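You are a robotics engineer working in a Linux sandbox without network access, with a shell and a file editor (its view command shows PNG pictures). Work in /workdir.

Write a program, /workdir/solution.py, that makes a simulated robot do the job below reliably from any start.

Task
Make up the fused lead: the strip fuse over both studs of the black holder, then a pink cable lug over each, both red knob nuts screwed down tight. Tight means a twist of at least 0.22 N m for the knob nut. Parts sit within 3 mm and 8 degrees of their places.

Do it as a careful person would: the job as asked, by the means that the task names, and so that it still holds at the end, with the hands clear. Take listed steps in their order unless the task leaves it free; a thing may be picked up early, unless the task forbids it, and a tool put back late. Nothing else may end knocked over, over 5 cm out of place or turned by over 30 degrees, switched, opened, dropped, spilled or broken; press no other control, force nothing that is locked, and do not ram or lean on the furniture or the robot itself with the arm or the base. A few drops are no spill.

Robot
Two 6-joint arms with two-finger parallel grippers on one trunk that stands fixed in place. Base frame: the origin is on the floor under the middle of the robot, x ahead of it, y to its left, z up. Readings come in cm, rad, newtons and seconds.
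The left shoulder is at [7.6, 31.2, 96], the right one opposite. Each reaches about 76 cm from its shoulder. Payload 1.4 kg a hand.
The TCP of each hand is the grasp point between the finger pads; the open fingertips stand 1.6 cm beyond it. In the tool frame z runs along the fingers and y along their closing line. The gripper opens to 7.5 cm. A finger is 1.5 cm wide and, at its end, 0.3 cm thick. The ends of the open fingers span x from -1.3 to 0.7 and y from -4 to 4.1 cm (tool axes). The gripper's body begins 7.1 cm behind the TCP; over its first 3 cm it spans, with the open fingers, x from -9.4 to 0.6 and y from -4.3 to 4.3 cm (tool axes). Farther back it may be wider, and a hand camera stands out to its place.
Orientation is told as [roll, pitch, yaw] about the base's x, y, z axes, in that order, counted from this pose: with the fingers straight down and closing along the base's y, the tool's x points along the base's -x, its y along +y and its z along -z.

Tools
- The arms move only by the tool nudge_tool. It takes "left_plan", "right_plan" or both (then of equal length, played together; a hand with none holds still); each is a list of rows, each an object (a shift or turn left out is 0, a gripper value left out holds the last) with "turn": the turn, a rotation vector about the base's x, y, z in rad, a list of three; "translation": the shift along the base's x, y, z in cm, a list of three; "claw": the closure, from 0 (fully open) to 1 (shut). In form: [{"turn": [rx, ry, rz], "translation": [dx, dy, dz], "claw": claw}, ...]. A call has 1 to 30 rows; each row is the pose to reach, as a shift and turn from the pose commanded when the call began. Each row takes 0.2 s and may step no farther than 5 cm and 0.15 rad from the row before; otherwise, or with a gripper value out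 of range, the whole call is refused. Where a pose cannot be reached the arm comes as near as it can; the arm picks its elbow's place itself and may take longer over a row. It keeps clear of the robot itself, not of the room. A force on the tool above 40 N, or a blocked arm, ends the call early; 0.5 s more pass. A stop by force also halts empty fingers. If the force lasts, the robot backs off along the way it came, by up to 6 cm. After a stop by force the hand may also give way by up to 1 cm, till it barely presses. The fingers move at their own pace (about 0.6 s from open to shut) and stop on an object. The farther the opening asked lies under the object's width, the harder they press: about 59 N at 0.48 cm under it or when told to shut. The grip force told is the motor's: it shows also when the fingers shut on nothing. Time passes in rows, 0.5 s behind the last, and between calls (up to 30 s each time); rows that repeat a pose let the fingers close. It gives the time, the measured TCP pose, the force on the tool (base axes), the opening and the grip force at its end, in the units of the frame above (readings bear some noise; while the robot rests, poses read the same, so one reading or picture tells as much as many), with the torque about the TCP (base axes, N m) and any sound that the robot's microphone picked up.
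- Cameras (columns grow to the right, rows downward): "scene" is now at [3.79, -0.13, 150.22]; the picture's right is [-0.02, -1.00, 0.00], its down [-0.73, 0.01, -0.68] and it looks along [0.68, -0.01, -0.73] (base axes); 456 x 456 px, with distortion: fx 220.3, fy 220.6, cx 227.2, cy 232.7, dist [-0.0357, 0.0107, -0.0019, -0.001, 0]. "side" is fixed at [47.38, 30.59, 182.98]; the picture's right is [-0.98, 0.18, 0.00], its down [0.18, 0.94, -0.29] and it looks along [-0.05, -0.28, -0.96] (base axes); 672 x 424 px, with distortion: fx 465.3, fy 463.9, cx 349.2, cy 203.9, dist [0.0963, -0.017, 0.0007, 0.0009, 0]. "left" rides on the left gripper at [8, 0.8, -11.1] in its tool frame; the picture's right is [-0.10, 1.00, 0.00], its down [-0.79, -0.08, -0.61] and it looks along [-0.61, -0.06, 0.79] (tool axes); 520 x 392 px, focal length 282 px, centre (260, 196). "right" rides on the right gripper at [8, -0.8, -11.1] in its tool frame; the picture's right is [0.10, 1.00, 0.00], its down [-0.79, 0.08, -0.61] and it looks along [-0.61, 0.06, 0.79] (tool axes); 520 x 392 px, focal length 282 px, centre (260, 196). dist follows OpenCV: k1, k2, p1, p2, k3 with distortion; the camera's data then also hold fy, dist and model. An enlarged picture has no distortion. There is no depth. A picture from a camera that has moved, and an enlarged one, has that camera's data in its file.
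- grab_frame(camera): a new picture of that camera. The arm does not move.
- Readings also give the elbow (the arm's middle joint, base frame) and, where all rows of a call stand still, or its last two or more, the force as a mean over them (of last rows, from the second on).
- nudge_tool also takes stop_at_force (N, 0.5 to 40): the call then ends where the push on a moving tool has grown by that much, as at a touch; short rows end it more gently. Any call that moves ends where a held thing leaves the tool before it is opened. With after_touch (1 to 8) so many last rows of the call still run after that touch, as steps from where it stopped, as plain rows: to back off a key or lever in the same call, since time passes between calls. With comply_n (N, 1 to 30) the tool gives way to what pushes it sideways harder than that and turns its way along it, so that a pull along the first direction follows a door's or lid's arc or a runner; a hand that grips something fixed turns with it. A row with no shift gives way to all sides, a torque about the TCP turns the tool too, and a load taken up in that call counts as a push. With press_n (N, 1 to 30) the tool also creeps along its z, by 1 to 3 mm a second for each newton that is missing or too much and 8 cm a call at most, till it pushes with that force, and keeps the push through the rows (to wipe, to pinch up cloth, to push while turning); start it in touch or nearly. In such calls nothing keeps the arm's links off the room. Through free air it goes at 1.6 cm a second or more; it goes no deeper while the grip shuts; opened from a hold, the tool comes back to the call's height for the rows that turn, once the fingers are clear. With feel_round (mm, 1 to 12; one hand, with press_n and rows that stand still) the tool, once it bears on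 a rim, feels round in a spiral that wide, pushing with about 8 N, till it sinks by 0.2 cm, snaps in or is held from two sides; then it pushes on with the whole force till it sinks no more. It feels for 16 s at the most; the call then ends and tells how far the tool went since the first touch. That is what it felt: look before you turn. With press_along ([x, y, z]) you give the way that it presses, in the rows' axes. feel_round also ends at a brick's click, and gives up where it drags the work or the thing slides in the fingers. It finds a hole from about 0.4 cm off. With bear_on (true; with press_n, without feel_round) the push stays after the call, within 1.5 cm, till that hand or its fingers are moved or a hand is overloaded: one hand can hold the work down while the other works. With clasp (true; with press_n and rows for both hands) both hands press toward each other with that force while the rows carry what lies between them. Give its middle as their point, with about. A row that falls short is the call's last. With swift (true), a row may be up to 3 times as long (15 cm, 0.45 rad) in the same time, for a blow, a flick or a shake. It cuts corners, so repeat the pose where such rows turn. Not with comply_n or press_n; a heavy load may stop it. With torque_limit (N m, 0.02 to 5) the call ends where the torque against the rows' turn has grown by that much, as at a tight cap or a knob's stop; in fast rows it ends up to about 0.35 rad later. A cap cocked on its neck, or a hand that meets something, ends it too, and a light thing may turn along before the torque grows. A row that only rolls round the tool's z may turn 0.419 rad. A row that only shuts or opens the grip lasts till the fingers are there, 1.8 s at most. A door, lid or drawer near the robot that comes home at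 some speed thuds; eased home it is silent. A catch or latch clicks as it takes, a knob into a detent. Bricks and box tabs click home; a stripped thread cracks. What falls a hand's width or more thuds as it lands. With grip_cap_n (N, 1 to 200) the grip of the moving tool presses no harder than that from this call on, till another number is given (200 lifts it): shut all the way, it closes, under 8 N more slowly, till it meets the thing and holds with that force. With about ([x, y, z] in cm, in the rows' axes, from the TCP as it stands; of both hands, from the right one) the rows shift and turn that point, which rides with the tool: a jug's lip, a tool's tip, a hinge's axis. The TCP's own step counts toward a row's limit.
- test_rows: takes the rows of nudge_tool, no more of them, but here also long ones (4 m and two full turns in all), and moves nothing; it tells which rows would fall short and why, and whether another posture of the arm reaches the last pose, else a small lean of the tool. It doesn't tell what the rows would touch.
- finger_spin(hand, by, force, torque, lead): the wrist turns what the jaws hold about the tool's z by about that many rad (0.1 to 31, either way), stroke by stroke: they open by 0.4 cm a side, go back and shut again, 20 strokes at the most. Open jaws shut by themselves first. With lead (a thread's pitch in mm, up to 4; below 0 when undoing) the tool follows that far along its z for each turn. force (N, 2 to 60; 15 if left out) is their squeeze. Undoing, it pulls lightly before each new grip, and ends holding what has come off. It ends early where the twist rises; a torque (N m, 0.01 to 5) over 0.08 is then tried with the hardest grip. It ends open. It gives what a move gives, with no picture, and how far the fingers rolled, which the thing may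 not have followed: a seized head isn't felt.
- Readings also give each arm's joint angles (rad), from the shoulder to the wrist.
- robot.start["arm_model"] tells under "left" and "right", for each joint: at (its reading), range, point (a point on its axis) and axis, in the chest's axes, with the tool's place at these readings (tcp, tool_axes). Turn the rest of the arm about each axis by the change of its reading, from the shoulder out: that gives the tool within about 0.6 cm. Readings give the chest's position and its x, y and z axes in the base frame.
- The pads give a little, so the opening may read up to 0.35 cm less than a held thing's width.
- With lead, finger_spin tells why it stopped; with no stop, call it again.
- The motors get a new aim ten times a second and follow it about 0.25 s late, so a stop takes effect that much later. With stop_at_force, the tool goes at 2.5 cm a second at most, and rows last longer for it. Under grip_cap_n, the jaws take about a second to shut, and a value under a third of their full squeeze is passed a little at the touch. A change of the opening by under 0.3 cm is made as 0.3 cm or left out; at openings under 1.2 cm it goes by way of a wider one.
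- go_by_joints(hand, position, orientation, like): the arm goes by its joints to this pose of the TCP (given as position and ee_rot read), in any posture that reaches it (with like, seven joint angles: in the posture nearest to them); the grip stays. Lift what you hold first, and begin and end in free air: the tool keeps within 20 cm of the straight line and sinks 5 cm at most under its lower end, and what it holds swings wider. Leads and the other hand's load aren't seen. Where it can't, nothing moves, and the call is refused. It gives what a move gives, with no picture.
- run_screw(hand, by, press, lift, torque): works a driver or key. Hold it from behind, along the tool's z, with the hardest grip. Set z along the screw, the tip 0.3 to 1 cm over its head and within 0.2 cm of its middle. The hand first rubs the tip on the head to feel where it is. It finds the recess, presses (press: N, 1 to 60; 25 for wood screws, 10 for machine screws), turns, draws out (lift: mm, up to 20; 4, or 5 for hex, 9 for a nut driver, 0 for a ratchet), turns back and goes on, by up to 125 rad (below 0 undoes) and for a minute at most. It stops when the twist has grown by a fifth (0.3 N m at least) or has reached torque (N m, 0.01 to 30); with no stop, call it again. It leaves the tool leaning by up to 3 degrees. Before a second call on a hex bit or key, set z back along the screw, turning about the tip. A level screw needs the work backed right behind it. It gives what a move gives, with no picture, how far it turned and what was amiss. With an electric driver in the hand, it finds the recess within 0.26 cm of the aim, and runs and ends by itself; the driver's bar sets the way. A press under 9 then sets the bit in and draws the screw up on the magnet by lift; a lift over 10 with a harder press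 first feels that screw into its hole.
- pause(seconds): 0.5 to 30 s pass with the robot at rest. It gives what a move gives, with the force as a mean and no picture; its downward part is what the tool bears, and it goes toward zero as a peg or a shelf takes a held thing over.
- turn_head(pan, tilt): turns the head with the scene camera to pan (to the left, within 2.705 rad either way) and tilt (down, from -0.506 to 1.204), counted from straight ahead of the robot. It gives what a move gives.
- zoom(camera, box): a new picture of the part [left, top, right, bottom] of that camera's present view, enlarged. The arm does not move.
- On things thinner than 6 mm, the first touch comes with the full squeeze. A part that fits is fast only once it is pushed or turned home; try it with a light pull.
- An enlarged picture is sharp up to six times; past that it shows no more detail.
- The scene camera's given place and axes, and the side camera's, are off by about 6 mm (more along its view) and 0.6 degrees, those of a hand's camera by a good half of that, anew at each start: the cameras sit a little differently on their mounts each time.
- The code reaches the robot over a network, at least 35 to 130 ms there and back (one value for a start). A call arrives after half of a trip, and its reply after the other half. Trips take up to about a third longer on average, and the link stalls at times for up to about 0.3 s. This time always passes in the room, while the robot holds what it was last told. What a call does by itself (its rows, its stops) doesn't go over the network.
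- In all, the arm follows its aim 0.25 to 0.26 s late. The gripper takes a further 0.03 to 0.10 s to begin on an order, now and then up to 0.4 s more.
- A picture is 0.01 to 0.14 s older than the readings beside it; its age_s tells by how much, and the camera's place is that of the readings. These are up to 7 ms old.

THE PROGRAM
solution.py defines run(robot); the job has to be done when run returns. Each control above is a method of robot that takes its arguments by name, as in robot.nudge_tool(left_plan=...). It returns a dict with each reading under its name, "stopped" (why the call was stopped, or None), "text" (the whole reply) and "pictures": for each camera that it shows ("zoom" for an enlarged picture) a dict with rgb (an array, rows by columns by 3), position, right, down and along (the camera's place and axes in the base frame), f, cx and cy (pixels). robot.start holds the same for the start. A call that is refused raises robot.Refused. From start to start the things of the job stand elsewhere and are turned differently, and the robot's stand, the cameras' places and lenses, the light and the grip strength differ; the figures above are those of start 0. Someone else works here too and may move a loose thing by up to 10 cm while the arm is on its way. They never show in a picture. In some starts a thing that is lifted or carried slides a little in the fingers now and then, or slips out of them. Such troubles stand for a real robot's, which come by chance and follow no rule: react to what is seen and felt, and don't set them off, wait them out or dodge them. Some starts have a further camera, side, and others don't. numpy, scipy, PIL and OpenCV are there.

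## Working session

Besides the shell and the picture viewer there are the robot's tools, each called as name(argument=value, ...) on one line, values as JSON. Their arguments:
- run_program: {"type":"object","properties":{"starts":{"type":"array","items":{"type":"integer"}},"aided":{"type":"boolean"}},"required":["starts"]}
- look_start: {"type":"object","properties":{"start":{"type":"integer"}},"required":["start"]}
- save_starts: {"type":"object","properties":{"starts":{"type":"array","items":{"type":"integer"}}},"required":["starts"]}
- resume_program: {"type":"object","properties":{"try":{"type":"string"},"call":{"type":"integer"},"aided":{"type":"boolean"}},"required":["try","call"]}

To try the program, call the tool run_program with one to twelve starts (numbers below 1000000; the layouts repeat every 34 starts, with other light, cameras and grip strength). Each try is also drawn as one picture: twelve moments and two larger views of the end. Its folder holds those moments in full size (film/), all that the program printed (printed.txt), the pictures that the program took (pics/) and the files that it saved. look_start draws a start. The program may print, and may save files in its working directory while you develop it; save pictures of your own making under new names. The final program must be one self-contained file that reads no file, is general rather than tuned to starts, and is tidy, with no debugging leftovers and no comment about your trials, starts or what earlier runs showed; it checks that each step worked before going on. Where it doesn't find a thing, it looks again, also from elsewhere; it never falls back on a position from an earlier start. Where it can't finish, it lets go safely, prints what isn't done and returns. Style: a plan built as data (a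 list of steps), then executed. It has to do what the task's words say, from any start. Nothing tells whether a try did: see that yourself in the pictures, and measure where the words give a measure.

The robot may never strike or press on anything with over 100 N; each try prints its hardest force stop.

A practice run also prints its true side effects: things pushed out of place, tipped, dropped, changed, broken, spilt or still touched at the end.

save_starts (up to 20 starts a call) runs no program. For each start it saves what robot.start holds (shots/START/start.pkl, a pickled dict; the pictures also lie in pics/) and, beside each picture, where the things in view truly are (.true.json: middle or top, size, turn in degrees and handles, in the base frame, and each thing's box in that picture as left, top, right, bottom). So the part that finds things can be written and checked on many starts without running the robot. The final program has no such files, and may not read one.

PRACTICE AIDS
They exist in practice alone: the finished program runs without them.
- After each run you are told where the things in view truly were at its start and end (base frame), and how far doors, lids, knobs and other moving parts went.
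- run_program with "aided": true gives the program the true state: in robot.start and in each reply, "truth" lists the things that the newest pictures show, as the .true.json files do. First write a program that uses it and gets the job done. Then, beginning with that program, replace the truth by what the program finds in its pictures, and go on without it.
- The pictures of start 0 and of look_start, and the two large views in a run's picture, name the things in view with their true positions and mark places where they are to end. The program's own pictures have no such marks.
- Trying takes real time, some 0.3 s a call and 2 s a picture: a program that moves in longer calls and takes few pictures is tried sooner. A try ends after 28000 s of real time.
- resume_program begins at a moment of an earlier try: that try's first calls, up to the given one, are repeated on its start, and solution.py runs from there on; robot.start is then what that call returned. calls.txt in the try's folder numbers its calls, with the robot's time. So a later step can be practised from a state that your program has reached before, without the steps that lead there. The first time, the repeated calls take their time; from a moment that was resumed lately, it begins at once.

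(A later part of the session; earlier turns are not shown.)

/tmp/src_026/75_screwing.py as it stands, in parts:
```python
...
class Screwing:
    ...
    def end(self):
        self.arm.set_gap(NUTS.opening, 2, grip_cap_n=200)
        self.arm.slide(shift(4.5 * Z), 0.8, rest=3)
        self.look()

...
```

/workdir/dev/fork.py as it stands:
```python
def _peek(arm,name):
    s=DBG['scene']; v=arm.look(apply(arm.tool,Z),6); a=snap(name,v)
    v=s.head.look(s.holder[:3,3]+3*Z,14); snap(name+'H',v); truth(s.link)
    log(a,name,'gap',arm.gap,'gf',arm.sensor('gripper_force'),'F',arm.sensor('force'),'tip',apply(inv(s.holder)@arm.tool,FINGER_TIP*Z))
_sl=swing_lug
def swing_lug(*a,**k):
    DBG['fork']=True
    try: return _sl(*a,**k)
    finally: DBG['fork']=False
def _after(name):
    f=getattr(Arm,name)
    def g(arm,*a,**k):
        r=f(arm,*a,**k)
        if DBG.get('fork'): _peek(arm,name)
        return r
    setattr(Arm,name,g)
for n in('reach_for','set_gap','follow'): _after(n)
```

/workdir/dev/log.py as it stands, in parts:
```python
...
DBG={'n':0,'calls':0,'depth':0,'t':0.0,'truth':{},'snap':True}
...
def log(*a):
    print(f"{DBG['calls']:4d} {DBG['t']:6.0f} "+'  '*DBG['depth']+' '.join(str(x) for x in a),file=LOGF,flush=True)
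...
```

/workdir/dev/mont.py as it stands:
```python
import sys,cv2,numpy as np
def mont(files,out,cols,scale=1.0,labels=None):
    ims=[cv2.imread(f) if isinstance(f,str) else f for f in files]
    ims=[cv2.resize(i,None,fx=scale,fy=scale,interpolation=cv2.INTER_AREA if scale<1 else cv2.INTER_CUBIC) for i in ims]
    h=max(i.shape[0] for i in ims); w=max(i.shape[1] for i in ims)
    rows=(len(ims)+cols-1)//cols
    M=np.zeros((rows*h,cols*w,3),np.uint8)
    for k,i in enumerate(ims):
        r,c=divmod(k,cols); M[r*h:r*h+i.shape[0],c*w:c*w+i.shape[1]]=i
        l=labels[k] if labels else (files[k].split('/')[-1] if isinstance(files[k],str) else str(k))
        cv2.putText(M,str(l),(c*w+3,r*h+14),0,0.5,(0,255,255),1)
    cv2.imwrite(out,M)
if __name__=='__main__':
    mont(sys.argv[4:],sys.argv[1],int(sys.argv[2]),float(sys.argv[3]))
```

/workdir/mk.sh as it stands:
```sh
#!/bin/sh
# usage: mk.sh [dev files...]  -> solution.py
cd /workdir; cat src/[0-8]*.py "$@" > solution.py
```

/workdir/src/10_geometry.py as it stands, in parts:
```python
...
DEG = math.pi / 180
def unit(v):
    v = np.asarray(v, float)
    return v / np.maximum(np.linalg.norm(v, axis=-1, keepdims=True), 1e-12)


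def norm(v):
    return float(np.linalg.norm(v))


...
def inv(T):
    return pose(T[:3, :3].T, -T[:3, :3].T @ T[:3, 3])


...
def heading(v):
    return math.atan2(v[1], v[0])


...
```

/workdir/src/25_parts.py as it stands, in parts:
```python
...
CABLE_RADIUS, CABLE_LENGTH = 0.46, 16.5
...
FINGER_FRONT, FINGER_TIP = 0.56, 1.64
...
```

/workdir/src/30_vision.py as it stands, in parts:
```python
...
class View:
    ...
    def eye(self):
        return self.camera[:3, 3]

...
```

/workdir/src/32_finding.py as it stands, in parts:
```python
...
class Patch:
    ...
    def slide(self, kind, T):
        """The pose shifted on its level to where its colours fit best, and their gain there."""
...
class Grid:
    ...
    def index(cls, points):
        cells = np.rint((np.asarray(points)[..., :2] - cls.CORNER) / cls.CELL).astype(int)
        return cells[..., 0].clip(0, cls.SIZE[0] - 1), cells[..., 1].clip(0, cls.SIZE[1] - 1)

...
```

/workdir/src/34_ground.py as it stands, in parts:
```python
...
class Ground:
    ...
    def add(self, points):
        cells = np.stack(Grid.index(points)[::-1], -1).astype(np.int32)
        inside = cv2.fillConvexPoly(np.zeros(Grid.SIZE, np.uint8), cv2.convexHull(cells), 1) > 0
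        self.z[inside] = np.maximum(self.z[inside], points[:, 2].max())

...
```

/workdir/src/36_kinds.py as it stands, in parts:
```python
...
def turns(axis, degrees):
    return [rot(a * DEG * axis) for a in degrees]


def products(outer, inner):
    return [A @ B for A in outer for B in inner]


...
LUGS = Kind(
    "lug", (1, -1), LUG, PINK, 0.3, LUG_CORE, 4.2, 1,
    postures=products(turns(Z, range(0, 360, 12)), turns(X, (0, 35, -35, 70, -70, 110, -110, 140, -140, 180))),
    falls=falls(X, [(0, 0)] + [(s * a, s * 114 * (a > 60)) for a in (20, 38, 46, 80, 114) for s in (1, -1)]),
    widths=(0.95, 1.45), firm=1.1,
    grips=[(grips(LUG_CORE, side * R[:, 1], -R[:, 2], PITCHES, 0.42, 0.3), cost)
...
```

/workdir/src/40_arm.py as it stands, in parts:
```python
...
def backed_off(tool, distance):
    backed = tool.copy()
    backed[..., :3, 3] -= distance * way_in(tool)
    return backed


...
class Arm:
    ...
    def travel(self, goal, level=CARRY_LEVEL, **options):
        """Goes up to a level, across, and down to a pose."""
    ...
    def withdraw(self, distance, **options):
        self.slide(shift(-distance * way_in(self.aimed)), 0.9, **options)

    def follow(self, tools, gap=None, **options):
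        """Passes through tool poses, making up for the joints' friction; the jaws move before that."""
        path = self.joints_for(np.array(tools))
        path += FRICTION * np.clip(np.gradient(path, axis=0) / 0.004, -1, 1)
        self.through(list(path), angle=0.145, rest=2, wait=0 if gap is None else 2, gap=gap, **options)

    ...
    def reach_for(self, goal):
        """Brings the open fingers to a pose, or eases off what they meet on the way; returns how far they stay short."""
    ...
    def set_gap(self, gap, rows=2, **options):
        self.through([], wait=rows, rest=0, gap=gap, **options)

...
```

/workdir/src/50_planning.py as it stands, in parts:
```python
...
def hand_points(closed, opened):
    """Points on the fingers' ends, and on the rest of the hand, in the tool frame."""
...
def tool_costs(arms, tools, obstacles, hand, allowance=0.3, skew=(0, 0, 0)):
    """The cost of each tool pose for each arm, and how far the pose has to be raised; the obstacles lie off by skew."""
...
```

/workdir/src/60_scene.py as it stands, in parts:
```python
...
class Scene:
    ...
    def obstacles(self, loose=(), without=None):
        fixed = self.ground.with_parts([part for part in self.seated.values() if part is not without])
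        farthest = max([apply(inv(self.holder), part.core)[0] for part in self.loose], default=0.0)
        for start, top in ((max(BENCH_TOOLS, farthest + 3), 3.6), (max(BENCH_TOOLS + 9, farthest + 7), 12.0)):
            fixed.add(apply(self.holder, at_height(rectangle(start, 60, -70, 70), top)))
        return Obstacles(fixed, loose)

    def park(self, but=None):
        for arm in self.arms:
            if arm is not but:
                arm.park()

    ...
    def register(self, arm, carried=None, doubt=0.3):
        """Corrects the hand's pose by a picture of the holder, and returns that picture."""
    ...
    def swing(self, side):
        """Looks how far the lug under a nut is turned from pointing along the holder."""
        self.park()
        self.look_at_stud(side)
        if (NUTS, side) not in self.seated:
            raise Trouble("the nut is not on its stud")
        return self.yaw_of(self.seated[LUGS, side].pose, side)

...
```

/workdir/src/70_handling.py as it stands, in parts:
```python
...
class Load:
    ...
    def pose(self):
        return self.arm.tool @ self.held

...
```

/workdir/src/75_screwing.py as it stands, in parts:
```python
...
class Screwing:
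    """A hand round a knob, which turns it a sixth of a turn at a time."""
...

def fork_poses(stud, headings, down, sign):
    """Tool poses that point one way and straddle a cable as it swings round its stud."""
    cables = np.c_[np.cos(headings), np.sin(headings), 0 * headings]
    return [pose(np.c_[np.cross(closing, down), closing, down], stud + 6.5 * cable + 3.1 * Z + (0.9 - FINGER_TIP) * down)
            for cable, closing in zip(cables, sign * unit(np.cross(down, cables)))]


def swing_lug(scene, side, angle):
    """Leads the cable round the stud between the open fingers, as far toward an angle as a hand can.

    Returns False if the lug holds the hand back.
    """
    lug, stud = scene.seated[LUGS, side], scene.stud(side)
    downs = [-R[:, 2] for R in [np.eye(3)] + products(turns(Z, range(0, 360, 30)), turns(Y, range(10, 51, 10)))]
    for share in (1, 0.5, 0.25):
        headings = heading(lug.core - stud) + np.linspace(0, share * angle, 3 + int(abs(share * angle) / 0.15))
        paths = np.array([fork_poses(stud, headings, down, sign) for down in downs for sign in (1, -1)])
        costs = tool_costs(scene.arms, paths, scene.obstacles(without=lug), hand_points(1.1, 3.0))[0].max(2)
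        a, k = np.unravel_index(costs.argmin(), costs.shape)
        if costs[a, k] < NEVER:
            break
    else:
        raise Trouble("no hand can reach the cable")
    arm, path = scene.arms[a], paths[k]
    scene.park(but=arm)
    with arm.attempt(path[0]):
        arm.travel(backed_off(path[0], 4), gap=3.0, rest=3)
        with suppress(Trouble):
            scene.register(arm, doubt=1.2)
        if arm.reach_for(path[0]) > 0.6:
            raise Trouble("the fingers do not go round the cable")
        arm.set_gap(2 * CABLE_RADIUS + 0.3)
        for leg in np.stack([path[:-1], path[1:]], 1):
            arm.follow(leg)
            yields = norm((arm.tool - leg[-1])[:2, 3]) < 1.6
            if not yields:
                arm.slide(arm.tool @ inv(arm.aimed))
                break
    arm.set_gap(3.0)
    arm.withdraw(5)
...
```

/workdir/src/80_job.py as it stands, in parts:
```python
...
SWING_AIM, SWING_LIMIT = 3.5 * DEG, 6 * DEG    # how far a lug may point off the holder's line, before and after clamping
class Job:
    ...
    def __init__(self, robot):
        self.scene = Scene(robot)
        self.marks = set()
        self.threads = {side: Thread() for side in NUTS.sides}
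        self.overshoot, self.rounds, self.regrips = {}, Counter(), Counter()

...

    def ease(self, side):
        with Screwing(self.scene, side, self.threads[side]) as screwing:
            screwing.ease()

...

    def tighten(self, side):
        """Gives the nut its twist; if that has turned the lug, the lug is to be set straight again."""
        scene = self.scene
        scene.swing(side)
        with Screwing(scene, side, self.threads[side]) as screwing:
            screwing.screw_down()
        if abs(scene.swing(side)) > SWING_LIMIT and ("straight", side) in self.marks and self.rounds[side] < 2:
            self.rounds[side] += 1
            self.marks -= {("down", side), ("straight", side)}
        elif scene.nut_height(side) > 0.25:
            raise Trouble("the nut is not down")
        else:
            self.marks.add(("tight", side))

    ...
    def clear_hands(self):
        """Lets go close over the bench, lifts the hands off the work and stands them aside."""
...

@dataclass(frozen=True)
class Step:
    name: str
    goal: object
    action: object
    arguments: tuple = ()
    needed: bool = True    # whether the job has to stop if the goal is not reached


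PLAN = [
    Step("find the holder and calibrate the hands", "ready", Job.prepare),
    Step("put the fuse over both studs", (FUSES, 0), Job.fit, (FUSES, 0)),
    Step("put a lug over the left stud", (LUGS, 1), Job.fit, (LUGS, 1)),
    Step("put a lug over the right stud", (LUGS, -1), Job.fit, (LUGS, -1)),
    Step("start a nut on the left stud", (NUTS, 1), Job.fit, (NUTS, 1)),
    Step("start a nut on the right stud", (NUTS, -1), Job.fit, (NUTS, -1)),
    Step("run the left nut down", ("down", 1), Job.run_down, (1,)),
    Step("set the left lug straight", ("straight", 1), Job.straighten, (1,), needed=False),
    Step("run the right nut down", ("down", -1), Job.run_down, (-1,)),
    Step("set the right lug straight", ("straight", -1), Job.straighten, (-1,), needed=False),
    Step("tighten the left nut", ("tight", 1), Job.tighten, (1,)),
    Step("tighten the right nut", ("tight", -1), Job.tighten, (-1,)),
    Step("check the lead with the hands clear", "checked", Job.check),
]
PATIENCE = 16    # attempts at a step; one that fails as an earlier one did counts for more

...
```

```bash
cd /workdir/runs/049_start486 && grep -v "best_fit\|find_holder\|CKPT" log.txt | sed -n 10,90p | cut -c1-230; ls d*reach_for*.jpg d*set_gap*.jpg d*follow*.jpg | tr '\n' ' '
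```

```text
  24    960 survey -> loose [] seated [('fuse', 0), ('lug', 1), ('lug', -1), ('nut', 1), ('nut', -1)]
  24    960 cable [[  4.47   5.37   5.99   6.44   6.84   7.05   7.06   6.88   6.69   6.5    6.31   6.13   5.94   5.81   5.68   5.61   5.54]
 [ -0.    -0.43  -1.22  -2.11  -3.03  -4.    -5.    -5.99  -6.97  -7.95  -8.93  -9.91 -10.9  -11.89 -12.88 -13.88 -14.87]]
  24    960 cable [[ 4.46  5.49  6.51  7.53  8.56  9.59 10.61 11.64 12.66 13.69 14.71 15.74 16.76 17.79 18.78 19.78 20.77]
 [ 0.    0.06  0.18  0.24  0.24  0.18  0.12  0.06  0.   -0.06 -0.12 -0.18 -0.24 -0.3  -0.3  -0.3  -0.3 ]]
  24    960 straighten [1]
  25    960   truth F[37.5,-3.0,82.2]y-91t0 L[36.2,1.2,82.5]y138t0 L[39.0,-7.1,82.4]y-40t18 N[37.6,-6.0,84.1]y-154t0 N[37.5,0.1,83.4]y53t0
  25    960   swing -> 1 49.6 nut height -0.23
  25    960   swing_lug -52
  31    982     settle -> left miss [ 0.05 -0.25  0.08] 0.5
  31    982     reach_for -> short 0.08
  33    982     truth F[37.5,-3.0,82.2]y-91t0 L[36.2,1.2,82.5]y137t0 L[39.0,-7.1,82.4]y-40t19 N[37.5,-6.0,84.1]y-154t0 N[37.5,0.1,83.4]y53t0 H[37.5,-3.0,81.3]y-90t0
  33    982     d020 reach_for gap 3.0 gf 0.1 F [ 0.8 -0.7  3.1] tip [-4.91  6.99  2.28]
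  36    983     truth F[37.5,-3.0,82.2]y-91t0 L[36.2,1.1,82.5]y140t0 L[39.0,-7.1,82.4]y-40t19 N[37.5,-6.0,84.1]y-154t0 N[37.5,0.1,83.4]y53t0 H[37.5,-3.0,81.3]y-90t0
  36    983     d022 set_gap gap 1.26 gf 3.6 F [-0.2 -0.9  3.5] tip [-4.82  7.17  2.21]
  37    985     follow -> left [32.8   4.23 83.24] lean0 side-0 x-41body .. [33.32  4.76 83.24] lean0 side-0 x-47body miss [-0.1  -0.32  0.06] gap1.23
  39    985     truth F[37.5,-3.0,82.2]y-91t0 L[36.2,1.2,82.5]y139t0 L[39.0,-7.1,82.4]y-40t19 N[37.5,-6.0,84.1]y-154t0 N[37.5,0.1,83.4]y53t0 H[37.5,-3.0,81.3]y-90t0
  39    985     d024 follow gap 1.23 gf 1.5 F [-1.4 -1.2 -0.3] tip [-4.55  7.44  2.26]
  40    988     STOP nudge_tool stopped in row 4 (left hand): the held thing left the tool; the commanded pose is now the measured one []
  40    988     TROUBLE in follow : the left arm was stopped: stopped in row 4 (left hand): the held thing left the tool; the commanded pose is now the measured one
  40    988 clear_hands []
  45    999 straighten [1]
  46    999   truth F[37.5,-3.0,82.2]y-91t0 L[36.2,1.2,82.5]y137t0 L[39.0,-7.1,82.4]y-40t19 N[37.5,-6.0,84.1]y-154t0 N[37.5,0.1,83.4]y53t0
  46    999   swing -> 1 48.3 nut height -0.22
  46    999   choose_grip -> left [37.54  0.02 85.25] lean8 side0 x-15cam
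  46    999   __enter__ 
  53   1015     settle -> left miss [ 0.04 -0.04  0.02] 0.2
  58   1022     settle -> left miss [ 0.06  0.02 -0.06] 0.3
  58   1022     reach_for -> short -0.06
  58   1022   ease 1
  60   1030     turn_knob -> back -0.1 gap2.7
  62   1033   swing_lug -51
  68   1052     settle -> right miss [-0.02 -0.06 -0.18] 0.3
  68   1052     reach_for -> short -0.17
  70   1052     truth F[37.5,-3.0,82.2]y-92t0 L[36.2,1.1,82.5]y138t1 L[39.0,-7.1,82.4]y-40t19 N[37.5,-6.0,84.1]y-154t0 N[37.5,0.1,83.4]y112t0 H[37.5,-3.0,81.3]y-90t0
  70   1052     d031 reach_for gap 3.0 gf 0.1 F [ 0.1 -0.7  3.2] tip [-4.89  7.46  2.04]
  73   1054     truth F[37.5,-3.0,82.2]y-92t0 L[36.2,1.2,82.5]y140t1 L[39.0,-7.1,82.4]y-40t19 N[37.5,-6.0,84.1]y-154t0 N[37.5,0.1,83.4]y112t0 H[37.5,-3.0,81.3]y-90t0
  73   1054     d033 set_gap gap 1.29 gf 4.8 F [-1.5  0.5  1.6] tip [-4.84  7.54  2.01]
  74   1056     follow -> right [32.9   4.21 83.23] lean10 side-7 x139cam .. [33.5   4.79 83.23] lean10 side-7 x131cam miss [-0.36 -0.42 -0.33] gap1.26
  76   1056     truth F[37.5,-3.0,82.2]y-92t0 L[36.2,1.2,82.5]y139t1 L[39.0,-7.1,82.4]y-40t19 N[37.5,-6.0,84.1]y-154t0 N[37.5,0.1,83.4]y112t0 H[37.5,-3.0,81.3]y-90t0
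  76   1056     d035 follow gap 1.26 gf 3.1 F [-3.8 -5.8 -0.1] tip [-4.65  7.65  1.88]
  77   1057     follow -> right [33.5   4.79 83.23] lean10 side-7 x131cam .. [34.16  5.28 83.23] lean10 side-6 x124cam miss [-0.64 -0.65 -0.46] gap1.26
  79   1057     truth F[37.5,-3.0,82.2]y-92t0 L[36.2,1.2,82.5]y136t1 L[39.0,-7.1,82.4]y-40t19 N[37.5,-6.0,84.1]y-154t0 N[37.5,0.1,83.4]y112t0 H[37.5,-3.0,81.3]y-90t0
  79   1057     d037 follow gap 1.26 gf 2.5 F [-4.2 -4.   0.9] tip [-4.3   7.9   1.75]
  80   1060     STOP nudge_tool stopped in row 4 (right hand): the held thing left the tool; the commanded pose is now the measured one []
  80   1060     TROUBLE in follow : the right arm was stopped: stopped in row 4 (right hand): the held thing left the tool; the commanded pose is now the measured one
  80   1060 clear_hands []
  86   1073 straighten [1]
  87   1073   truth F[37.5,-3.0,82.2]y-92t0 L[36.3,1.2,82.5]y136t1 L[39.0,-7.1,82.4]y-40t19 N[37.5,-6.0,84.1]y-154t0 N[37.5,0.1,83.4]y112t0
  87   1073   swing -> 1 47.4 nut height -0.17
  87   1073   choose_grip -> left [37.54  0.02 85.25] lean8 side0 x-15cam
  87   1073   __enter__ 
  94   1089     settle -> left miss [-0.04 -0.05  0.  ] 0.2
  99   1096     settle -> left miss [ 0.11 -0.06  0.22] 0.5
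  99   1096     reach_for -> short 0.22
  99   1096   ease 1
 101   1104     turn_knob -> back -0.08 gap2.73
 103   1107   swing_lug -50
 107   1115     settle -> left miss [-0.02  0.04 -0.08] 0.6
 107   1115     reach_for -> short -0.08
 109   1115     truth F[37.5,-3.0,82.2]y-91t0 L[36.2,1.2,82.5]y138t1 L[39.0,-7.1,82.4]y-40t19 N[37.5,-6.0,84.1]y-154t0 N[37.5,0.1,83.4]y171t0 H[37.5,-3.0,81.3]y-90t0
 109   1115     d045 reach_for gap 3.03 gf 0.2 F [0.  1.4 2.1] tip [-4.68  7.22  2.17]
 112   1121     truth F[37.5,-3.0,82.2]y-91t0 L[36.3,1.2,82.5]y136t1 L[39.0,-7.1,82.4]y-40t19 N[37.5,-6.0,84.1]y-154t0 N[37.5,0.1,83.4]y171t0 H[37.5,-3.0,81.3]y-90t0
 112   1121     d047 set_gap gap 1.26 gf 2.5 F [2.  0.4 2.2] tip [-4.65  7.16  2.17]
 113   1123     follow -> left [32.84  4.63 83.2 ] lean20 side-6 x-41cam .. [33.43  5.19 83.2 ] lean20 side-4 x-49cam miss [-0.23 -0.24 -0.06] gap1.23
 115   1123     truth F[37.5,-3.0,82.2]y-92t0 L[36.3,1.2,82.5]y136t1 L[39.0,-7.1,82.4]y-40t19 N[37.5,-6.0,84.1]y-154t0 N[37.5,0.1,83.4]y171t0 H[37.5,-3.0,81.3]y-90t0
 115   1123     d049 follow gap 1.23 gf 0.5 F [-0.7 -1.4 -0.1] tip [-4.31  7.48  2.2 ]
 116   1125     follow -> left [33.43  5.19 83.2 ] lean20 side-4 x-49cam .. [34.09  5.67 83.2 ] lean20 side-1 x-57cam miss [-0.59 -0.48 -0.13] gap1.26
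 118   1125     truth F[37.5,-3.0,82.2]y-92t0 L[36.3,1.2,82.5]y136t1 L[39.0,-7.1,82.4]y-40t19 N[37.5,-6.0,84.1]y-154t0 N[37.5,0.1,83.4]y171t0 H[37.5,-3.0,81.3]y-90t0
 118   1125     d051 follow gap 1.26 gf 1.2 F [-3.8 -1.2  1.3] tip [-4.04  7.7   2.13]
 119   1127     follow -> left [34.09  5.67 83.2 ] lean20 side-1 x-57cam .. [34.8   6.06 83.2 ] lean20 side2 x-65cam miss [-0.97 -0.66 -0.14] gap1.26
 121   1127     truth F[37.5,-3.0,82.2]y-92t0 L[36.3,1.2,82.5]y135t1 L[39.0,-7.1,82.4]y-40t19 N[37.5,-6.0,84.1]y-154t0 N[37.6,0.1,83.4]y171t0 H[37.5,-3.0,81.3]y-90t0
 121   1127     d053 follow gap 1.26 gf 1.7 F [-4.7  0.3  0.9] tip [-3.73  7.91  2.12]
 122   1128     follow -> left [34.8   6.06 83.2 ] lean20 side2 x-65cam .. [35.56  6.37 83.2 ] lean20 side4 x-73cam miss [-1.4  -0.84 -0.27] gap1.26
 124   1128     truth F[37.5,-3.0,82.2]y-92t0 L[36.3,1.2,82.5]y135t1 L[39.0,-7.1,82.4]y-40t19 N[37.5,-6.0,84.1]y-154t0 N[37.6,0.1,83.4]y171t0 H[37.5,-3.0,81.3]y-90t0
 124   1128     d055 follow gap 1.26 gf 2.2 F [-8.3  0.7  0.4] tip [-3.42  8.03  1.99]
 128   1132     truth F[37.5,-3.0,82.2]y-92t0 L[36.3,1.2,82.5]y141t1 L[39.0,-7.1,82.4]y-40t19 N[37.5,-6.0,84.1]y-154t0 N[37.6,0.1,83.4]y171t0 H[37.5,-3.0,81.3]y-90t0
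 128   1132     d057 set_gap gap 3.03 gf 0.1 F [-0.2  0.3  0.8] tip [-3.65  7.85  2.02]
 129   1134   choose_grip -> left [37.54  0.02 85.25] lean8 side0 x-15cam
 129   1134   __enter__ 
 135   1146     settle -> left miss [-0.01 -0.02 -0.01] 0.1
d020_reach_for.jpg d021_reach_forH.jpg d022_set_gap.jpg d023_set_gapH.jpg d024_follow.jpg d025_followH.jpg d031_reach_for.jpg d032_reach_forH.jpg d033_set_gap.jpg d034_set_gapH.jpg d035_follow.jpg d036_followH.jpg d037_follow.jpg d038_followH.jpg d045_reach_for.jpg d046_reach_forH.jpg d047_set_gap.jpg d048_set_gapH.jpg d049_follow.jpg d050_followH.jpg d051_follow.jpg d052_followH.jpg d053_follow.jpg d054_followH.jpg d055_follow.jpg d056_followH.jpg d057_set_gap.jpg d058_set_gapH.jpg d065_reach_for.jpg d066_reach_forH.jpg d067_set_gap.jpg d068_set_gapH.jpg d069_follow.jpg d070_followH.jpg d071_follow.jpg d072_followH.jpg d073_follow.jpg d074_followH.jpg d075_follow.jpg d076_followH.jpg d077_follow.jpg d078_followH.jpg d079_set_gap.jpg d080_set_gapH.jpg 
```

```bash
cd /workdir/runs/049_start486 && python3 ../../dev/mont.py /workdir/m486c.png 4 0.7 d020_reach_for.jpg d022_set_gap.jpg d024_follow.jpg d037_follow.jpg d045_reach_for.jpg d047_set_gap.jpg d051_follow.jpg d055_follow.jpg
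```

```text
(no output)
```

View /workdir/m486c.png

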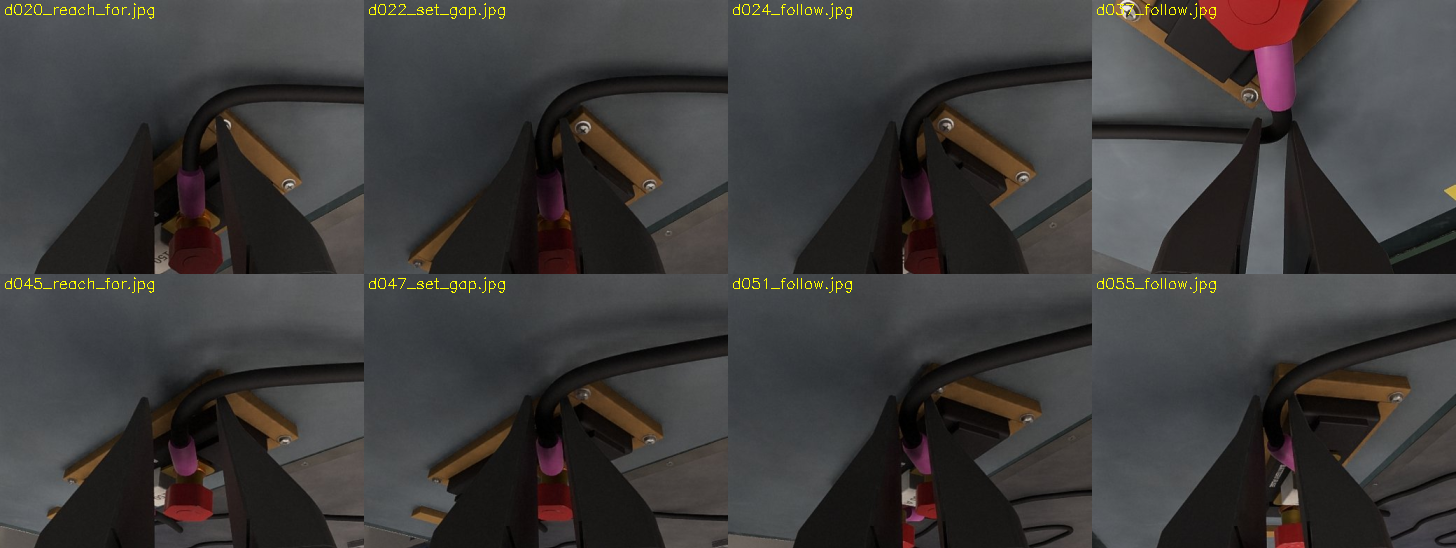

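```bash
cd /workdir/runs/049_start486 && ls *.pkl | grep ckpt; head -3 calls.txt; awk '$2>957 && $2<970' calls.txt; grep -v "best_fit\|find_holder\|CKPT" log.txt | sed -n 95,140p | grep "truth\|follow gap\|swing" | cut -c1-130 | sed 's/F\[37[^L]*//'; cd ..; echo; for d in 040_start*; do echo $d $(grep -E "swing ->|swing_lug| ease " $d/log.txt | sed -E 's/^ *[0-9]+ +[0-9]+ +//; s/ nut height.*//; s/swing -> //; s/swing_lug/SW/' | tr '\n' ','); done
```

```text
ckpt_142.pkl
ckpt_24.pkl
ckpt_45.pkl
ckpt_86.pkl
1 1.0 s nudge_tool
2 2.1 s nudge_tool
3 7.5 s nudge_tool
442 959.5 s nudge_tool
443 959.6 s zoom
444 959.8 s zoom
445 959.9 s zoom
446 960.1 s zoom
447 961.6 s zoom
448 963.2 s zoom
449 964.7 s zoom
450 966.3 s zoom
 144   1167   truth L[36.2,1.1,82.5]y141t2 L[39.0,-7.1,82.4]y-40t18 N[37.5,-6.0,84.1]y-154t0 N[37.5,0.1,83
 144   1167   swing -> 1 52.0 nut height -0.16
 144   1167   swing_lug -55
 152   1183     truth L[36.1,1.2,82.5]y142t2 L[39.0,-7.1,82.4]y-40t18 N[37.5,-6.0,84.1]y-154t0 N[37.5,0.1,
 155   1185     truth L[36.1,1.1,82.5]y145t2 L[39.0,-7.1,82.4]y-40t18 N[37.5,-6.0,84.1]y-154t0 N[37.5,0.1,
 158   1187     truth L[36.2,1.2,82.5]y144t2 L[39.0,-7.1,82.4]y-40t18 N[37.5,-6.0,84.1]y-154t0 N[37.5,0.1,
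 158   1187     d069 follow gap 1.35 gf 0.3 F [ 0.2 -1.5  0. ] tip [-4.58  7.18  2.18]
 161   1189     truth L[36.2,1.3,82.5]y137t2 L[39.0,-7.1,82.4]y-40t18 N[37.5,-6.0,84.1]y-154t0 N[37.5,0.1,
 161   1189     d071 follow gap 1.35 gf 0.2 F [-1.2 -0.2 -0.5] tip [-4.09  7.71  2.12]
 164   1191     truth L[36.3,1.3,82.5]y135t2 L[39.0,-7.1,82.4]y-41t18 N[37.6,-6.0,84.1]y-154t0 N[37.6,0.1,
 164   1191     d073 follow gap 1.08 gf 2.4 F [-4.5  1.2  0.4] tip [-3.86  7.85  2.09]
 167   1193     truth L[36.3,1.3,82.5]y135t2 L[39.0,-7.1,82.4]y-41t18 N[37.6,-6.0,84.1]y-154t0 N[37.6,0.1,
 167   1193     d075 follow gap 1.08 gf 1.8 F [-5.9  1.3  0.7] tip [-3.63  8.02  2.06]
 170   1195     truth L[36.3,1.3,82.5]y135t2 L[39.0,-7.1,82.4]y-41t18 N[37.6,-6.0,84.1]y-154t0 N[37.6,0.1,
 170   1195     d077 follow gap 1.08 gf 2.0 F [-8.2  1.   1.1] tip [-3.35  8.1   2.01]
 174   1198     truth L[36.3,1.2,82.5]y138t2 L[39.0,-7.1,82.4]y-41t18 N[37.6,-6.0,84.1]y-154t0 N[37.6,0.1,
 191   1234 truth L[36.2,1.2,82.5]y139t2 L[39.0,-7.1,82.4]y-40t18 N[37.5,-6.0,84.1]y-154t0 N[37.5,0.1,83.5

040_start238 1 -48.0,-1 48.4,ease 1,1 -113.9,SW 117,1 1.8,ease 1,-1 48.4,SW -51,-1 -1.5,1 2.4,1 1.2,-1 -1.3,-1 -1.2,
040_start239 1 -48.2,-1 -52.0,ease 1,1 -111.1,SW 114,1 7.8,SW -17,1 0.4,ease 1,-1 -129.5,SW 132,-1 -2.9,1 1.5,1 -0.5,-1 -3.9,-1 -3.7,
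040_start240 1 65.4,-1 -67.2,ease 1,1 49.8,SW -53,1 11.2,SW -23,1 -0.7,ease 1,-1 -114.4,SW 117,-1 -9.7,SW 20,-1 1.4,1 0.4,1 -0.9,-1 0.3,-1 0.3,
040_start243 1 51.7,-1 51.1,ease 1,1 47.4,SW -50,1 6.6,SW -15,1 -1.3,ease 1,-1 47.7,SW -51,ease 1,-1 39.9,SW -43,-1 -1.1,1 2.0,1 0.6,-1 -1.1,-1 -1.5,
040_start246 1 64.3,-1 48.5,ease 1,1 48.0,SW -51,1 17.4,SW -34,1 4.6,SW -25,1 -0.2,ease 1,-1 48.4,SW -51,ease 1,-1 45.5,SW -48,-1 -0.8,1 0.7,1 -0.3,-1 -1.2,-1 -1.0,
040_start248 1 -46.4,-1 51.5,ease 1,1 -68.0,SW 71,1 -8.5,SW 18,1 2.7,ease 1,-1 49.0,SW -52,-1 3.1,1 3.6,1 2.3,-1 2.3,-1 2.2,
040_start250 1 -46.8,-1 -111.0,ease 1,1 -101.9,SW 105,1 -3.0,ease 1,-1 -129.4,SW 132,-1 -6.5,SW 15,-1 -0.0,1 -1.8,1 -3.0,-1 -1.0,-1 -1.6,
040_start252 1 51.6,-1 49.0,ease 1,1 48.7,SW -52,1 6.3,SW -14,1 -1.6,ease 1,-1 47.2,SW -50,-1 -0.1,1 2.3,1 1.2,-1 -0.3,-1 -1.1,
040_start256 1 52.0,-1 49.1,ease 1,1 48.6,SW -51,1 9.6,SW -20,1 1.5,ease 1,-1 48.1,SW -51,-1 7.6,SW -17,-1 -0.7,1 1.6,1 0.5,-1 -0.3,-1 -0.5,
040_start262 1 64.3,-1 50.9,ease 1,1 48.4,SW -51,1 6.6,SW -15,1 -1.4,ease 1,-1 49.3,SW -52,-1 8.2,SW -18,-1 1.3,1 1.4,1 -0.1,-1 1.2,-1 1.7,
040_start267 1 34.3,-1 51.4,ease 1,1 -114.9,SW 118,ease 1,1 -113.4,SW 116,1 10.8,SW -22,1 -3.5,ease 1,-1 49.7,SW -53,-1 -1.1,1 -1.7,1 -3.3,-1 -1.0,-1 -1.0,
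040_start271 1 -46.7,-1 51.0,ease 1,1 -75.2,SW 78,1 3.1,ease 1,-1 48.4,SW -51,-1 4.8,SW -11,-1 -2.6,1 2.9,1 1.9,-1 -2.6,-1 -3.0,
```

```bash
cd /workdir && cat > dev/r4.py <<'E'
RESUME=('049_start486',24)
def try_fork(scene, side, angle, radius, gap, rise, depth=0.9):
    lug, stud = scene.seated[LUGS, side], scene.stud(side)
    def poses(headings, down, sign):
        cables = np.c_[np.cos(headings), np.sin(headings), 0 * headings]
        return [pose(np.c_[np.cross(closing, down), closing, down], stud + radius * cable + (3.1+rise*min(1,i/3)) * Z + (depth - FINGER_TIP) * down)
            for i,(cable, closing) in enumerate(zip(cables, sign * unit(np.cross(down, cables))))]
    downs = [-R[:, 2] for R in [np.eye(3)] + products(turns(Z, range(0, 360, 30)), turns(Y, range(10, 51, 10)))]
    headings = heading(lug.core - stud) + np.linspace(0, angle, 3 + int(abs(angle) / 0.15))
    paths = np.array([poses(headings, down, sign) for down in downs for sign in (1, -1)])
    costs = tool_costs(scene.arms, paths, scene.obstacles(without=lug), hand_points(1.1, 3.0))[0].max(2)
    a, k = np.unravel_index(costs.argmin(), costs.shape); log('cost',costs[a,k])
    arm, path = scene.arms[a], paths[k]
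    scene.park(but=arm)
    arm.travel(backed_off(path[0], 4), gap=3.0, rest=3)
    scene.register(arm, doubt=1.2)
    DBG['fork']=True
    try:
        arm.reach_for(path[0]); arm.set_gap(gap)
        for leg in np.stack([path[:-1], path[1:]], 1):
            arm.follow(leg)
            if norm((arm.tool - leg[-1])[:2, 3]) > 1.6:
                arm.slide(arm.tool @ inv(arm.aimed)); break
    finally: DBG['fork']=False
    arm.set_gap(3.0); arm.withdraw(5)
def _exp(job):
    s=job.scene; DBG['scene']=s
    for v in VARIANTS:
        sw=s.swing(1); print('swing',round(sw/DEG),'next',v)
        if abs(sw)<0.5: break
        try:
            if v=='ease': job.ease(1)
            else: try_fork(s,1,-sw-0.05,*v)
        except Trouble as t: print(t); job.clear_hands()
    print('end',round(s.swing(1)/DEG)); job.marks.add('x')
PLAN=[Step('x','x',_exp)]
E
echo "VARIANTS=[(5.0,2.0,0.6),'ease',(5.0,2.0,0.6),'ease',(5.0,2.0,0.6)]" > dev/v.py; ./mk.sh dev/log.py dev/fork.py dev/r4.py dev/v.py
cat > dev/fk.sh <<'E'
grep -v "best_fit\|find_holder\|CKPT" /workdir/runs/$1/log.txt | grep "truth\| gap .* gf\|swing\|cost\|TROUBLE\|ease" | sed -E 's/^ *[0-9]+ +[0-9]+ +//; s/truth F\[[^L]*(L[^ ]*) (L[^ ]*).* H/\1 \2 H/; s/truth F.*//' | grep . | awk '/^L/{printf "%s ",$0;next}{print}' | cut -c1-200
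E
```

```text
(no output)
```

resume_program(try="049_start486", call=446, aided=true)

```text
start 486: the program ran to its end; ended at 1083 s after 91 calls; force stops 0; side effects: none; picture: runs/050_start486/film.png
truly, at the start (base frame, cm): strip fuse middle [39.5, -22.0, 80.9], turned -90.0 degrees; crimped ring lug middle [27.7, -4.3, 80.1], turned -2.0 degrees; crimped ring lug middle [42.9, 10.0, 80.0], turned 113.0 degrees; knob nut middle [17.5, -10.8, 79.3], turned 95.0 degrees; knob nut middle [29.8, 11.9, 80.6], turned 153.0 degrees; short power cable middle [38.5, 20.1, 79.9]; short power cable middle [32.7, -10.8, 79.9]; screwdriver cord middle [63.6, -21.8, 78.5]; strip fuse holder middle [37.5, -3.0, 81.3], turned -90.0 degrees; fused lead pallet middle [32.0, -3.0, 79.1], turned -90.0 degrees; torque ring middle [55.0, 28.8, 80.2], turned to -0.0 degrees (shut -60.0, open 60.0); screwdriver bit middle [54.5, 32.9, 80.2], turned to -0.0 degrees (shut 0.0, open 360.0); direction switch middle [56.1, 19.1, 82.6], slid to 0.0 (shut 0.0, open 0.9); electric screwdriver middle [56.5, 18.8, 80.2], turned -83.0 degrees; screwdriver trigger middle [58.1, 23.7, 80.2], turned to -0.0 degrees (shut 0.0, open 6.0); air screwdriver bit middle [60.5, 30.1, 78.8], turned to -0.0 degrees (shut 0.0, open 360.0)
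truly, at the end (base frame, cm): strip fuse middle [37.5, -3.0, 82.2], turned -91.0 degrees; crimped ring lug middle [37.3, 1.7, 82.5], turned 97.0 degrees; crimped ring lug middle [39.0, -7.1, 82.4], turned -39.0 degrees; knob nut middle [37.5, -6.1, 84.1], turned -154.0 degrees; knob nut middle [37.5, 0.0, 83.4], turned 112.0 degrees
truly, parts that move: torque ring turns from -60 (shut) to 60 (open) degrees: -0 at the start, -0 to -0 on the way, -0 at the end; screwdriver bit turns from 0 (shut) to 360 (open) degrees: -0 at the start, -0 to -0 on the way, -0 at the end; direction switch slides from 0 (shut) to 9 (open) mm: 0 at the start, 0 to 0 on the way, 0 at the end; screwdriver trigger turns from 0 (shut) to 6 (open) degrees: -0 at the start, -0 to -0 on the way, -0 at the end; air screwdriver bit turns from 0 (shut) to 360 (open) degrees: -0 at the start, -0 to -0 on the way, -0 at the end
swing 50 next (5.0, 2.0, 0.6)
swing 35 next ease
swing 35 next (5.0, 2.0, 0.6)
swing 9 next ease
end 9
The fused lead is made up.
[calls 115 time 1083 real 165]
```

```bash
cd /workdir && sh dev/fk.sh 050_start486 | sed 's/ L\[39[^ ]*//'
```

```text
swing -> 1 49.5 nut height -0.23
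cost 0.09934402684697727
L[36.2,1.2,82.5]y138t0 H[37.5,-3.0,81.3]y-90t0 d005 reach_for gap 3.03 gf 0.1 F [-0.8  1.   3.6] tip [-3.86  6.35  2.04]
L[36.2,1.2,82.5]y138t0 H[37.5,-3.0,81.3]y-90t0 d007 set_gap gap 2.01 gf 0.1 F [-0.2  0.6  1.9] tip [-3.73  6.39  2.01]
L[36.3,1.2,82.5]y137t0 H[37.5,-3.0,81.3]y-90t0 d009 follow gap 2.01 gf 0.2 F [-0.4 -0.2 -2.1] tip [-3.6   6.96  2.18]
L[36.3,1.2,82.5]y136t0 H[37.5,-3.0,81.3]y-90t0 d011 follow gap 2.04 gf 0.7 F [-0.7 -0.1 -2.8] tip [-3.4   7.09  2.25]
L[36.4,1.3,82.5]y133t0 H[37.6,-3.0,81.4]y-90t0 d013 follow gap 2.04 gf 1.0 F [-2.2  0.9 -3.6] tip [-3.05  7.34  2.31]
L[36.5,1.4,82.5]y129t1 H[37.6,-3.0,81.4]y-90t0 d015 follow gap 2.01 gf 0.6 F [-3.9  2.3 -0.9] tip [-2.72  7.55  2.26]
L[36.5,1.4,82.5]y127t0 H[37.6,-3.0,81.4]y-90t0 d017 follow gap 2.01 gf 0.0 F [-5.1  1.1 -1.5] tip [-2.66  7.68  2.27]
L[36.5,1.5,82.5]y125t0 H[37.6,-3.0,81.4]y-90t0 d019 follow gap 2.01 gf 0.2 F [-6.4  1.6 -0.7] tip [-2.57  7.84  2.3 ]
L[36.5,1.5,82.5]y124t0 H[37.6,-3.0,81.3]y-90t0 d021 follow gap 1.98 gf 0.0 F [-6.5  1.6 -0.3] tip [-2.46  8.05  2.31]
swing -> 1 35.0 nut height -0.13
ease 1
swing -> 1 35.1 nut height -0.22
cost 0.16332687275277846
L[36.5,1.5,82.5]y123t0 H[37.5,-3.0,81.3]y-90t0 d031 reach_for gap 3.0 gf 0.1 F [ 0.1 -0.1  2.5] tip [-2.68  7.15  2.18]
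L[36.5,1.4,82.5]y123t0 H[37.5,-3.0,81.3]y-90t0 d033 set_gap gap 2.01 gf 0.1 F [-0.8 -0.5  1.4] tip [-2.57  7.34  2.1 ]
L[36.6,1.5,82.5]y121t0 H[37.5,-3.0,81.3]y-90t0 d035 follow gap 2.01 gf 0.0 F [-0.5  0.9 -1.7] tip [-2.34  7.59  2.24]
L[36.7,1.6,82.5]y117t1 H[37.5,-3.0,81.3]y-90t0 d037 follow gap 2.01 gf 0.3 F [-1.3  0.9 -1.9] tip [-1.95  7.89  2.29]
L[36.8,1.6,82.5]y113t1 H[37.5,-3.0,81.3]y-90t0 d039 follow gap 2.01 gf 0.1 F [-1.8  0.4 -2.2] tip [-1.51  8.09  2.42]
L[36.9,1.7,82.5]y108t1 H[37.5,-3.0,81.3]y-90t0 d041 follow gap 2.01 gf 0.3 F [-2.   1.9 -0.2] tip [-1.05  8.24  2.42]
L[37.1,1.7,82.5]y103t1 H[37.5,-3.0,81.3]y-90t0 d043 follow gap 2.01 gf 0.3 F [-3.6  2.5 -0.5] tip [-0.58  8.3   2.48]
L[37.3,1.7,82.5]y97t1 H[37.5,-3.0,81.3]y-90t0 d045 follow gap 2.01 gf 0.4 F [-3.9  2.7  0.4] tip [-0.05  8.29  2.55]
swing -> 1 9.4 nut height -0.22
swing -> 1 9.4 nut height -0.21
```

```bash
cd /workdir && python3 - <<'E'
p='src/75_screwing.py'; s=open(p).read()
old=s[s.index('def fork_poses'):s.index('    lug, stud = scene.seated[LUGS, side], scene.stud(side)')]
new='''@dataclass(frozen=True)
class Fork:
    """How the fingers straddle a cable: how far from its stud, how wide, and how much they rise as they set off."""
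    radius: float
    gap: float
    rise: float

    def poses(self, stud, headings, down, sign):
        """Tool poses that point one way and follow the cable as it swings round its stud."""
        cables = np.c_[np.cos(headings), np.sin(headings), 0 * headings]
        levels = 3.1 + self.rise * (np.arange(len(cables)) / 3).clip(0, 1)
        points = stud + self.radius * cables + levels[:, None] * Z + (0.9 - FINGER_TIP) * down
        return [pose(np.c_[np.cross(closing, down), closing, down], point)
                for point, closing in zip(points, sign * unit(np.cross(down, cables)))]


LEVEL_FORK, LIFTING_FORK = Fork(6.5, 2 * CABLE_RADIUS + 0.3, 0.0), Fork(5.2, 1.9, 0.6)


def swing_lug(scene, side, angle, fork):
    """Leads the cable round the stud between the open fingers, as far toward an angle as a hand can.

    Returns False if the lug holds the hand back.
    """
'''
s=s.replace(old,new).replace('[fork_poses(stud,','[fork.poses(stud,').replace('arm.set_gap(2 * CABLE_RADIUS + 0.3)','arm.set_gap(fork.gap)')
open(p,'w').write(s)
p='src/80_job.py'; s=open(p).read()
s=s.replace('self.overshoot, self.rounds, self.regrips = {}, Counter(), Counter()','self.overshoot, self.snagged, self.rounds, self.regrips = {}, set(), Counter(), Counter()')
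old=s[s.index('    def ease(self, side):'):s.index('    def tighten')]
new='''    def give_play(self, side):
        """Eases the nut over a lug whose sleeve has snagged on the holder's end."""
        self.snagged.add(side)
        with Screwing(self.scene, side, self.threads[side]) as screwing:
            screwing.ease()

    def straighten(self, side):
        """Leads the lug back once; the cable gives, so the hand aims beyond by what was missing the last time."""
        swing = self.scene.swing(side)
        if abs(swing) < SWING_AIM:
            return self.marks.add(("straight", side))
        near = abs(swing) < 4 * SWING_LIMIT
        if side in self.overshoot and near:
            self.overshoot[side] = float(np.clip(self.overshoot[side] - 0.8 * swing, -0.3, 0.3))
        elif side in self.overshoot:
            self.give_play(side)
        angle = self.overshoot.setdefault(side, 0.0) - swing - math.copysign(0.05, swing)
        if not swing_lug(self.scene, side, angle, LIFTING_FORK if side in self.snagged and not near else LEVEL_FORK):
            del self.overshoot[side]
            self.give_play(side)

'''
s=s.replace(old,new); open(p,'w').write(s)
E
cat > dev/r5.py <<'E'
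RESUME=('049_start486',24)
_un=unckpt
def unckpt(*a):
    j=_un(*a); j.snagged=set(); return j
E
sed -i "s/traced(G,'swing_lug',lambda s,side,a:f\"{a\/DEG:.0f}\")/traced(G,'swing_lug',lambda s,side,a,f:f\"{a\/DEG:.0f} r{f.radius}\")/" dev/log.py; grep -n swing_lug dev/log.py; ./mk.sh dev/log.py dev/r5.py
```

```text
115:traced(G,'swing_lug',lambda s,side,a,f:f"{a/DEG:.0f} r{f.radius}")
```

resume_program(try="049_start486", call=446, aided=true)

```text
start 486: the program ran to its end; ended at 1607 s after 261 calls; force stops 0; side effects: none; picture: runs/051_start486/film.png
truly, at the start (base frame, cm): strip fuse middle [39.5, -22.0, 80.9], turned -90.0 degrees; crimped ring lug middle [27.7, -4.3, 80.1], turned -2.0 degrees; crimped ring lug middle [42.9, 10.0, 80.0], turned 113.0 degrees; knob nut middle [17.5, -10.8, 79.3], turned 95.0 degrees; knob nut middle [29.8, 11.9, 80.6], turned 153.0 degrees; short power cable middle [38.5, 20.1, 79.9]; short power cable middle [32.7, -10.8, 79.9]; screwdriver cord middle [63.6, -21.8, 78.5]; strip fuse holder middle [37.5, -3.0, 81.3], turned -90.0 degrees; fused lead pallet middle [32.0, -3.0, 79.1], turned -90.0 degrees; torque ring middle [55.0, 28.8, 80.2], turned to -0.0 degrees (shut -60.0, open 60.0); screwdriver bit middle [54.5, 32.9, 80.2], turned to -0.0 degrees (shut 0.0, open 360.0); direction switch middle [56.1, 19.1, 82.6], slid to 0.0 (shut 0.0, open 0.9); electric screwdriver middle [56.5, 18.8, 80.2], turned -83.0 degrees; screwdriver trigger middle [58.1, 23.7, 80.2], turned to -0.0 degrees (shut 0.0, open 6.0); air screwdriver bit middle [60.5, 30.1, 78.8], turned to -0.0 degrees (shut 0.0, open 360.0)
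truly, at the end (base frame, cm): strip fuse middle [37.5, -3.0, 82.2], turned -92.0 degrees; crimped ring lug middle [37.5, 1.8, 82.5], turned 93.0 degrees; crimped ring lug middle [37.5, -7.8, 82.5], turned -91.0 degrees; knob nut middle [37.5, -6.0, 83.4], turned -121.0 degrees; knob nut middle [37.5, 0.1, 83.4], turned 12.0 degrees; board screw middle [52.2, 60.5, 79.6], turned -110.0 degrees
truly, parts that move: torque ring turns from -60 (shut) to 60 (open) degrees: -0 at the start, -0 to -0 on the way, -0 at the end; screwdriver bit turns from 0 (shut) to 360 (open) degrees: -0 at the start, -0 to -0 on the way, -0 at the end; direction switch slides from 0 (shut) to 9 (open) mm: 0 at the start, 0 to 0 on the way, 0 at the end; screwdriver trigger turns from 0 (shut) to 6 (open) degrees: -0 at the start, -0 to -0 on the way, -0 at the end; air screwdriver bit turns from 0 (shut) to 360 (open) degrees: -0 at the start, -0 to -0 on the way, -0 at the end
Trying to set the left lug straight: the left arm was stopped: stopped in row 4 (left hand): the held thing left the tool; the commanded pose is now the measured one.
The fused lead is made up.
[calls 285 time 1604 real 977]
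```

```bash
cd /workdir/runs; for d in 051_start*; do echo $d $(grep -E "swing ->|swing_lug| ease |TROUBLE|TIGHT" $d/log.txt | sed -E 's/^ *[0-9]+ +[0-9]+ +//; s/ nut height.*//; s/swing -> //; s/swing_lug/SW/; s/drift.*//; s/; the comm.*//' | tr '\n' ','); done
```

```text
051_start486 1 49.5,SW -52 r6.5,TROUBLE in follow : the left arm was stopped: stopped in row 4 (left hand): the held thing left the tool,1 47.9,ease 1,SW -51 r5.2,1 7.2,SW -16 r6.5,1 1.5,stroke -> TIGHT gap2.55 tw 0.10 0.11 0.20 0.42 0.42 0.68 n37.50 ,ease 1,-1 48.1,SW -51 r6.5,-1 6.9,SW -15 r6.5,-1 -1.2,1 4.6,stroke -> TIGHT gap2.58 tw 0.07 0.06 0.12 0.22 0.39 0.57 n35.75 ,1 3.8,-1 -1.2,stroke -> TIGHT gap2.58 tw 0.19 0.39 0.59 n37.25 ,-1 -1.4,
```

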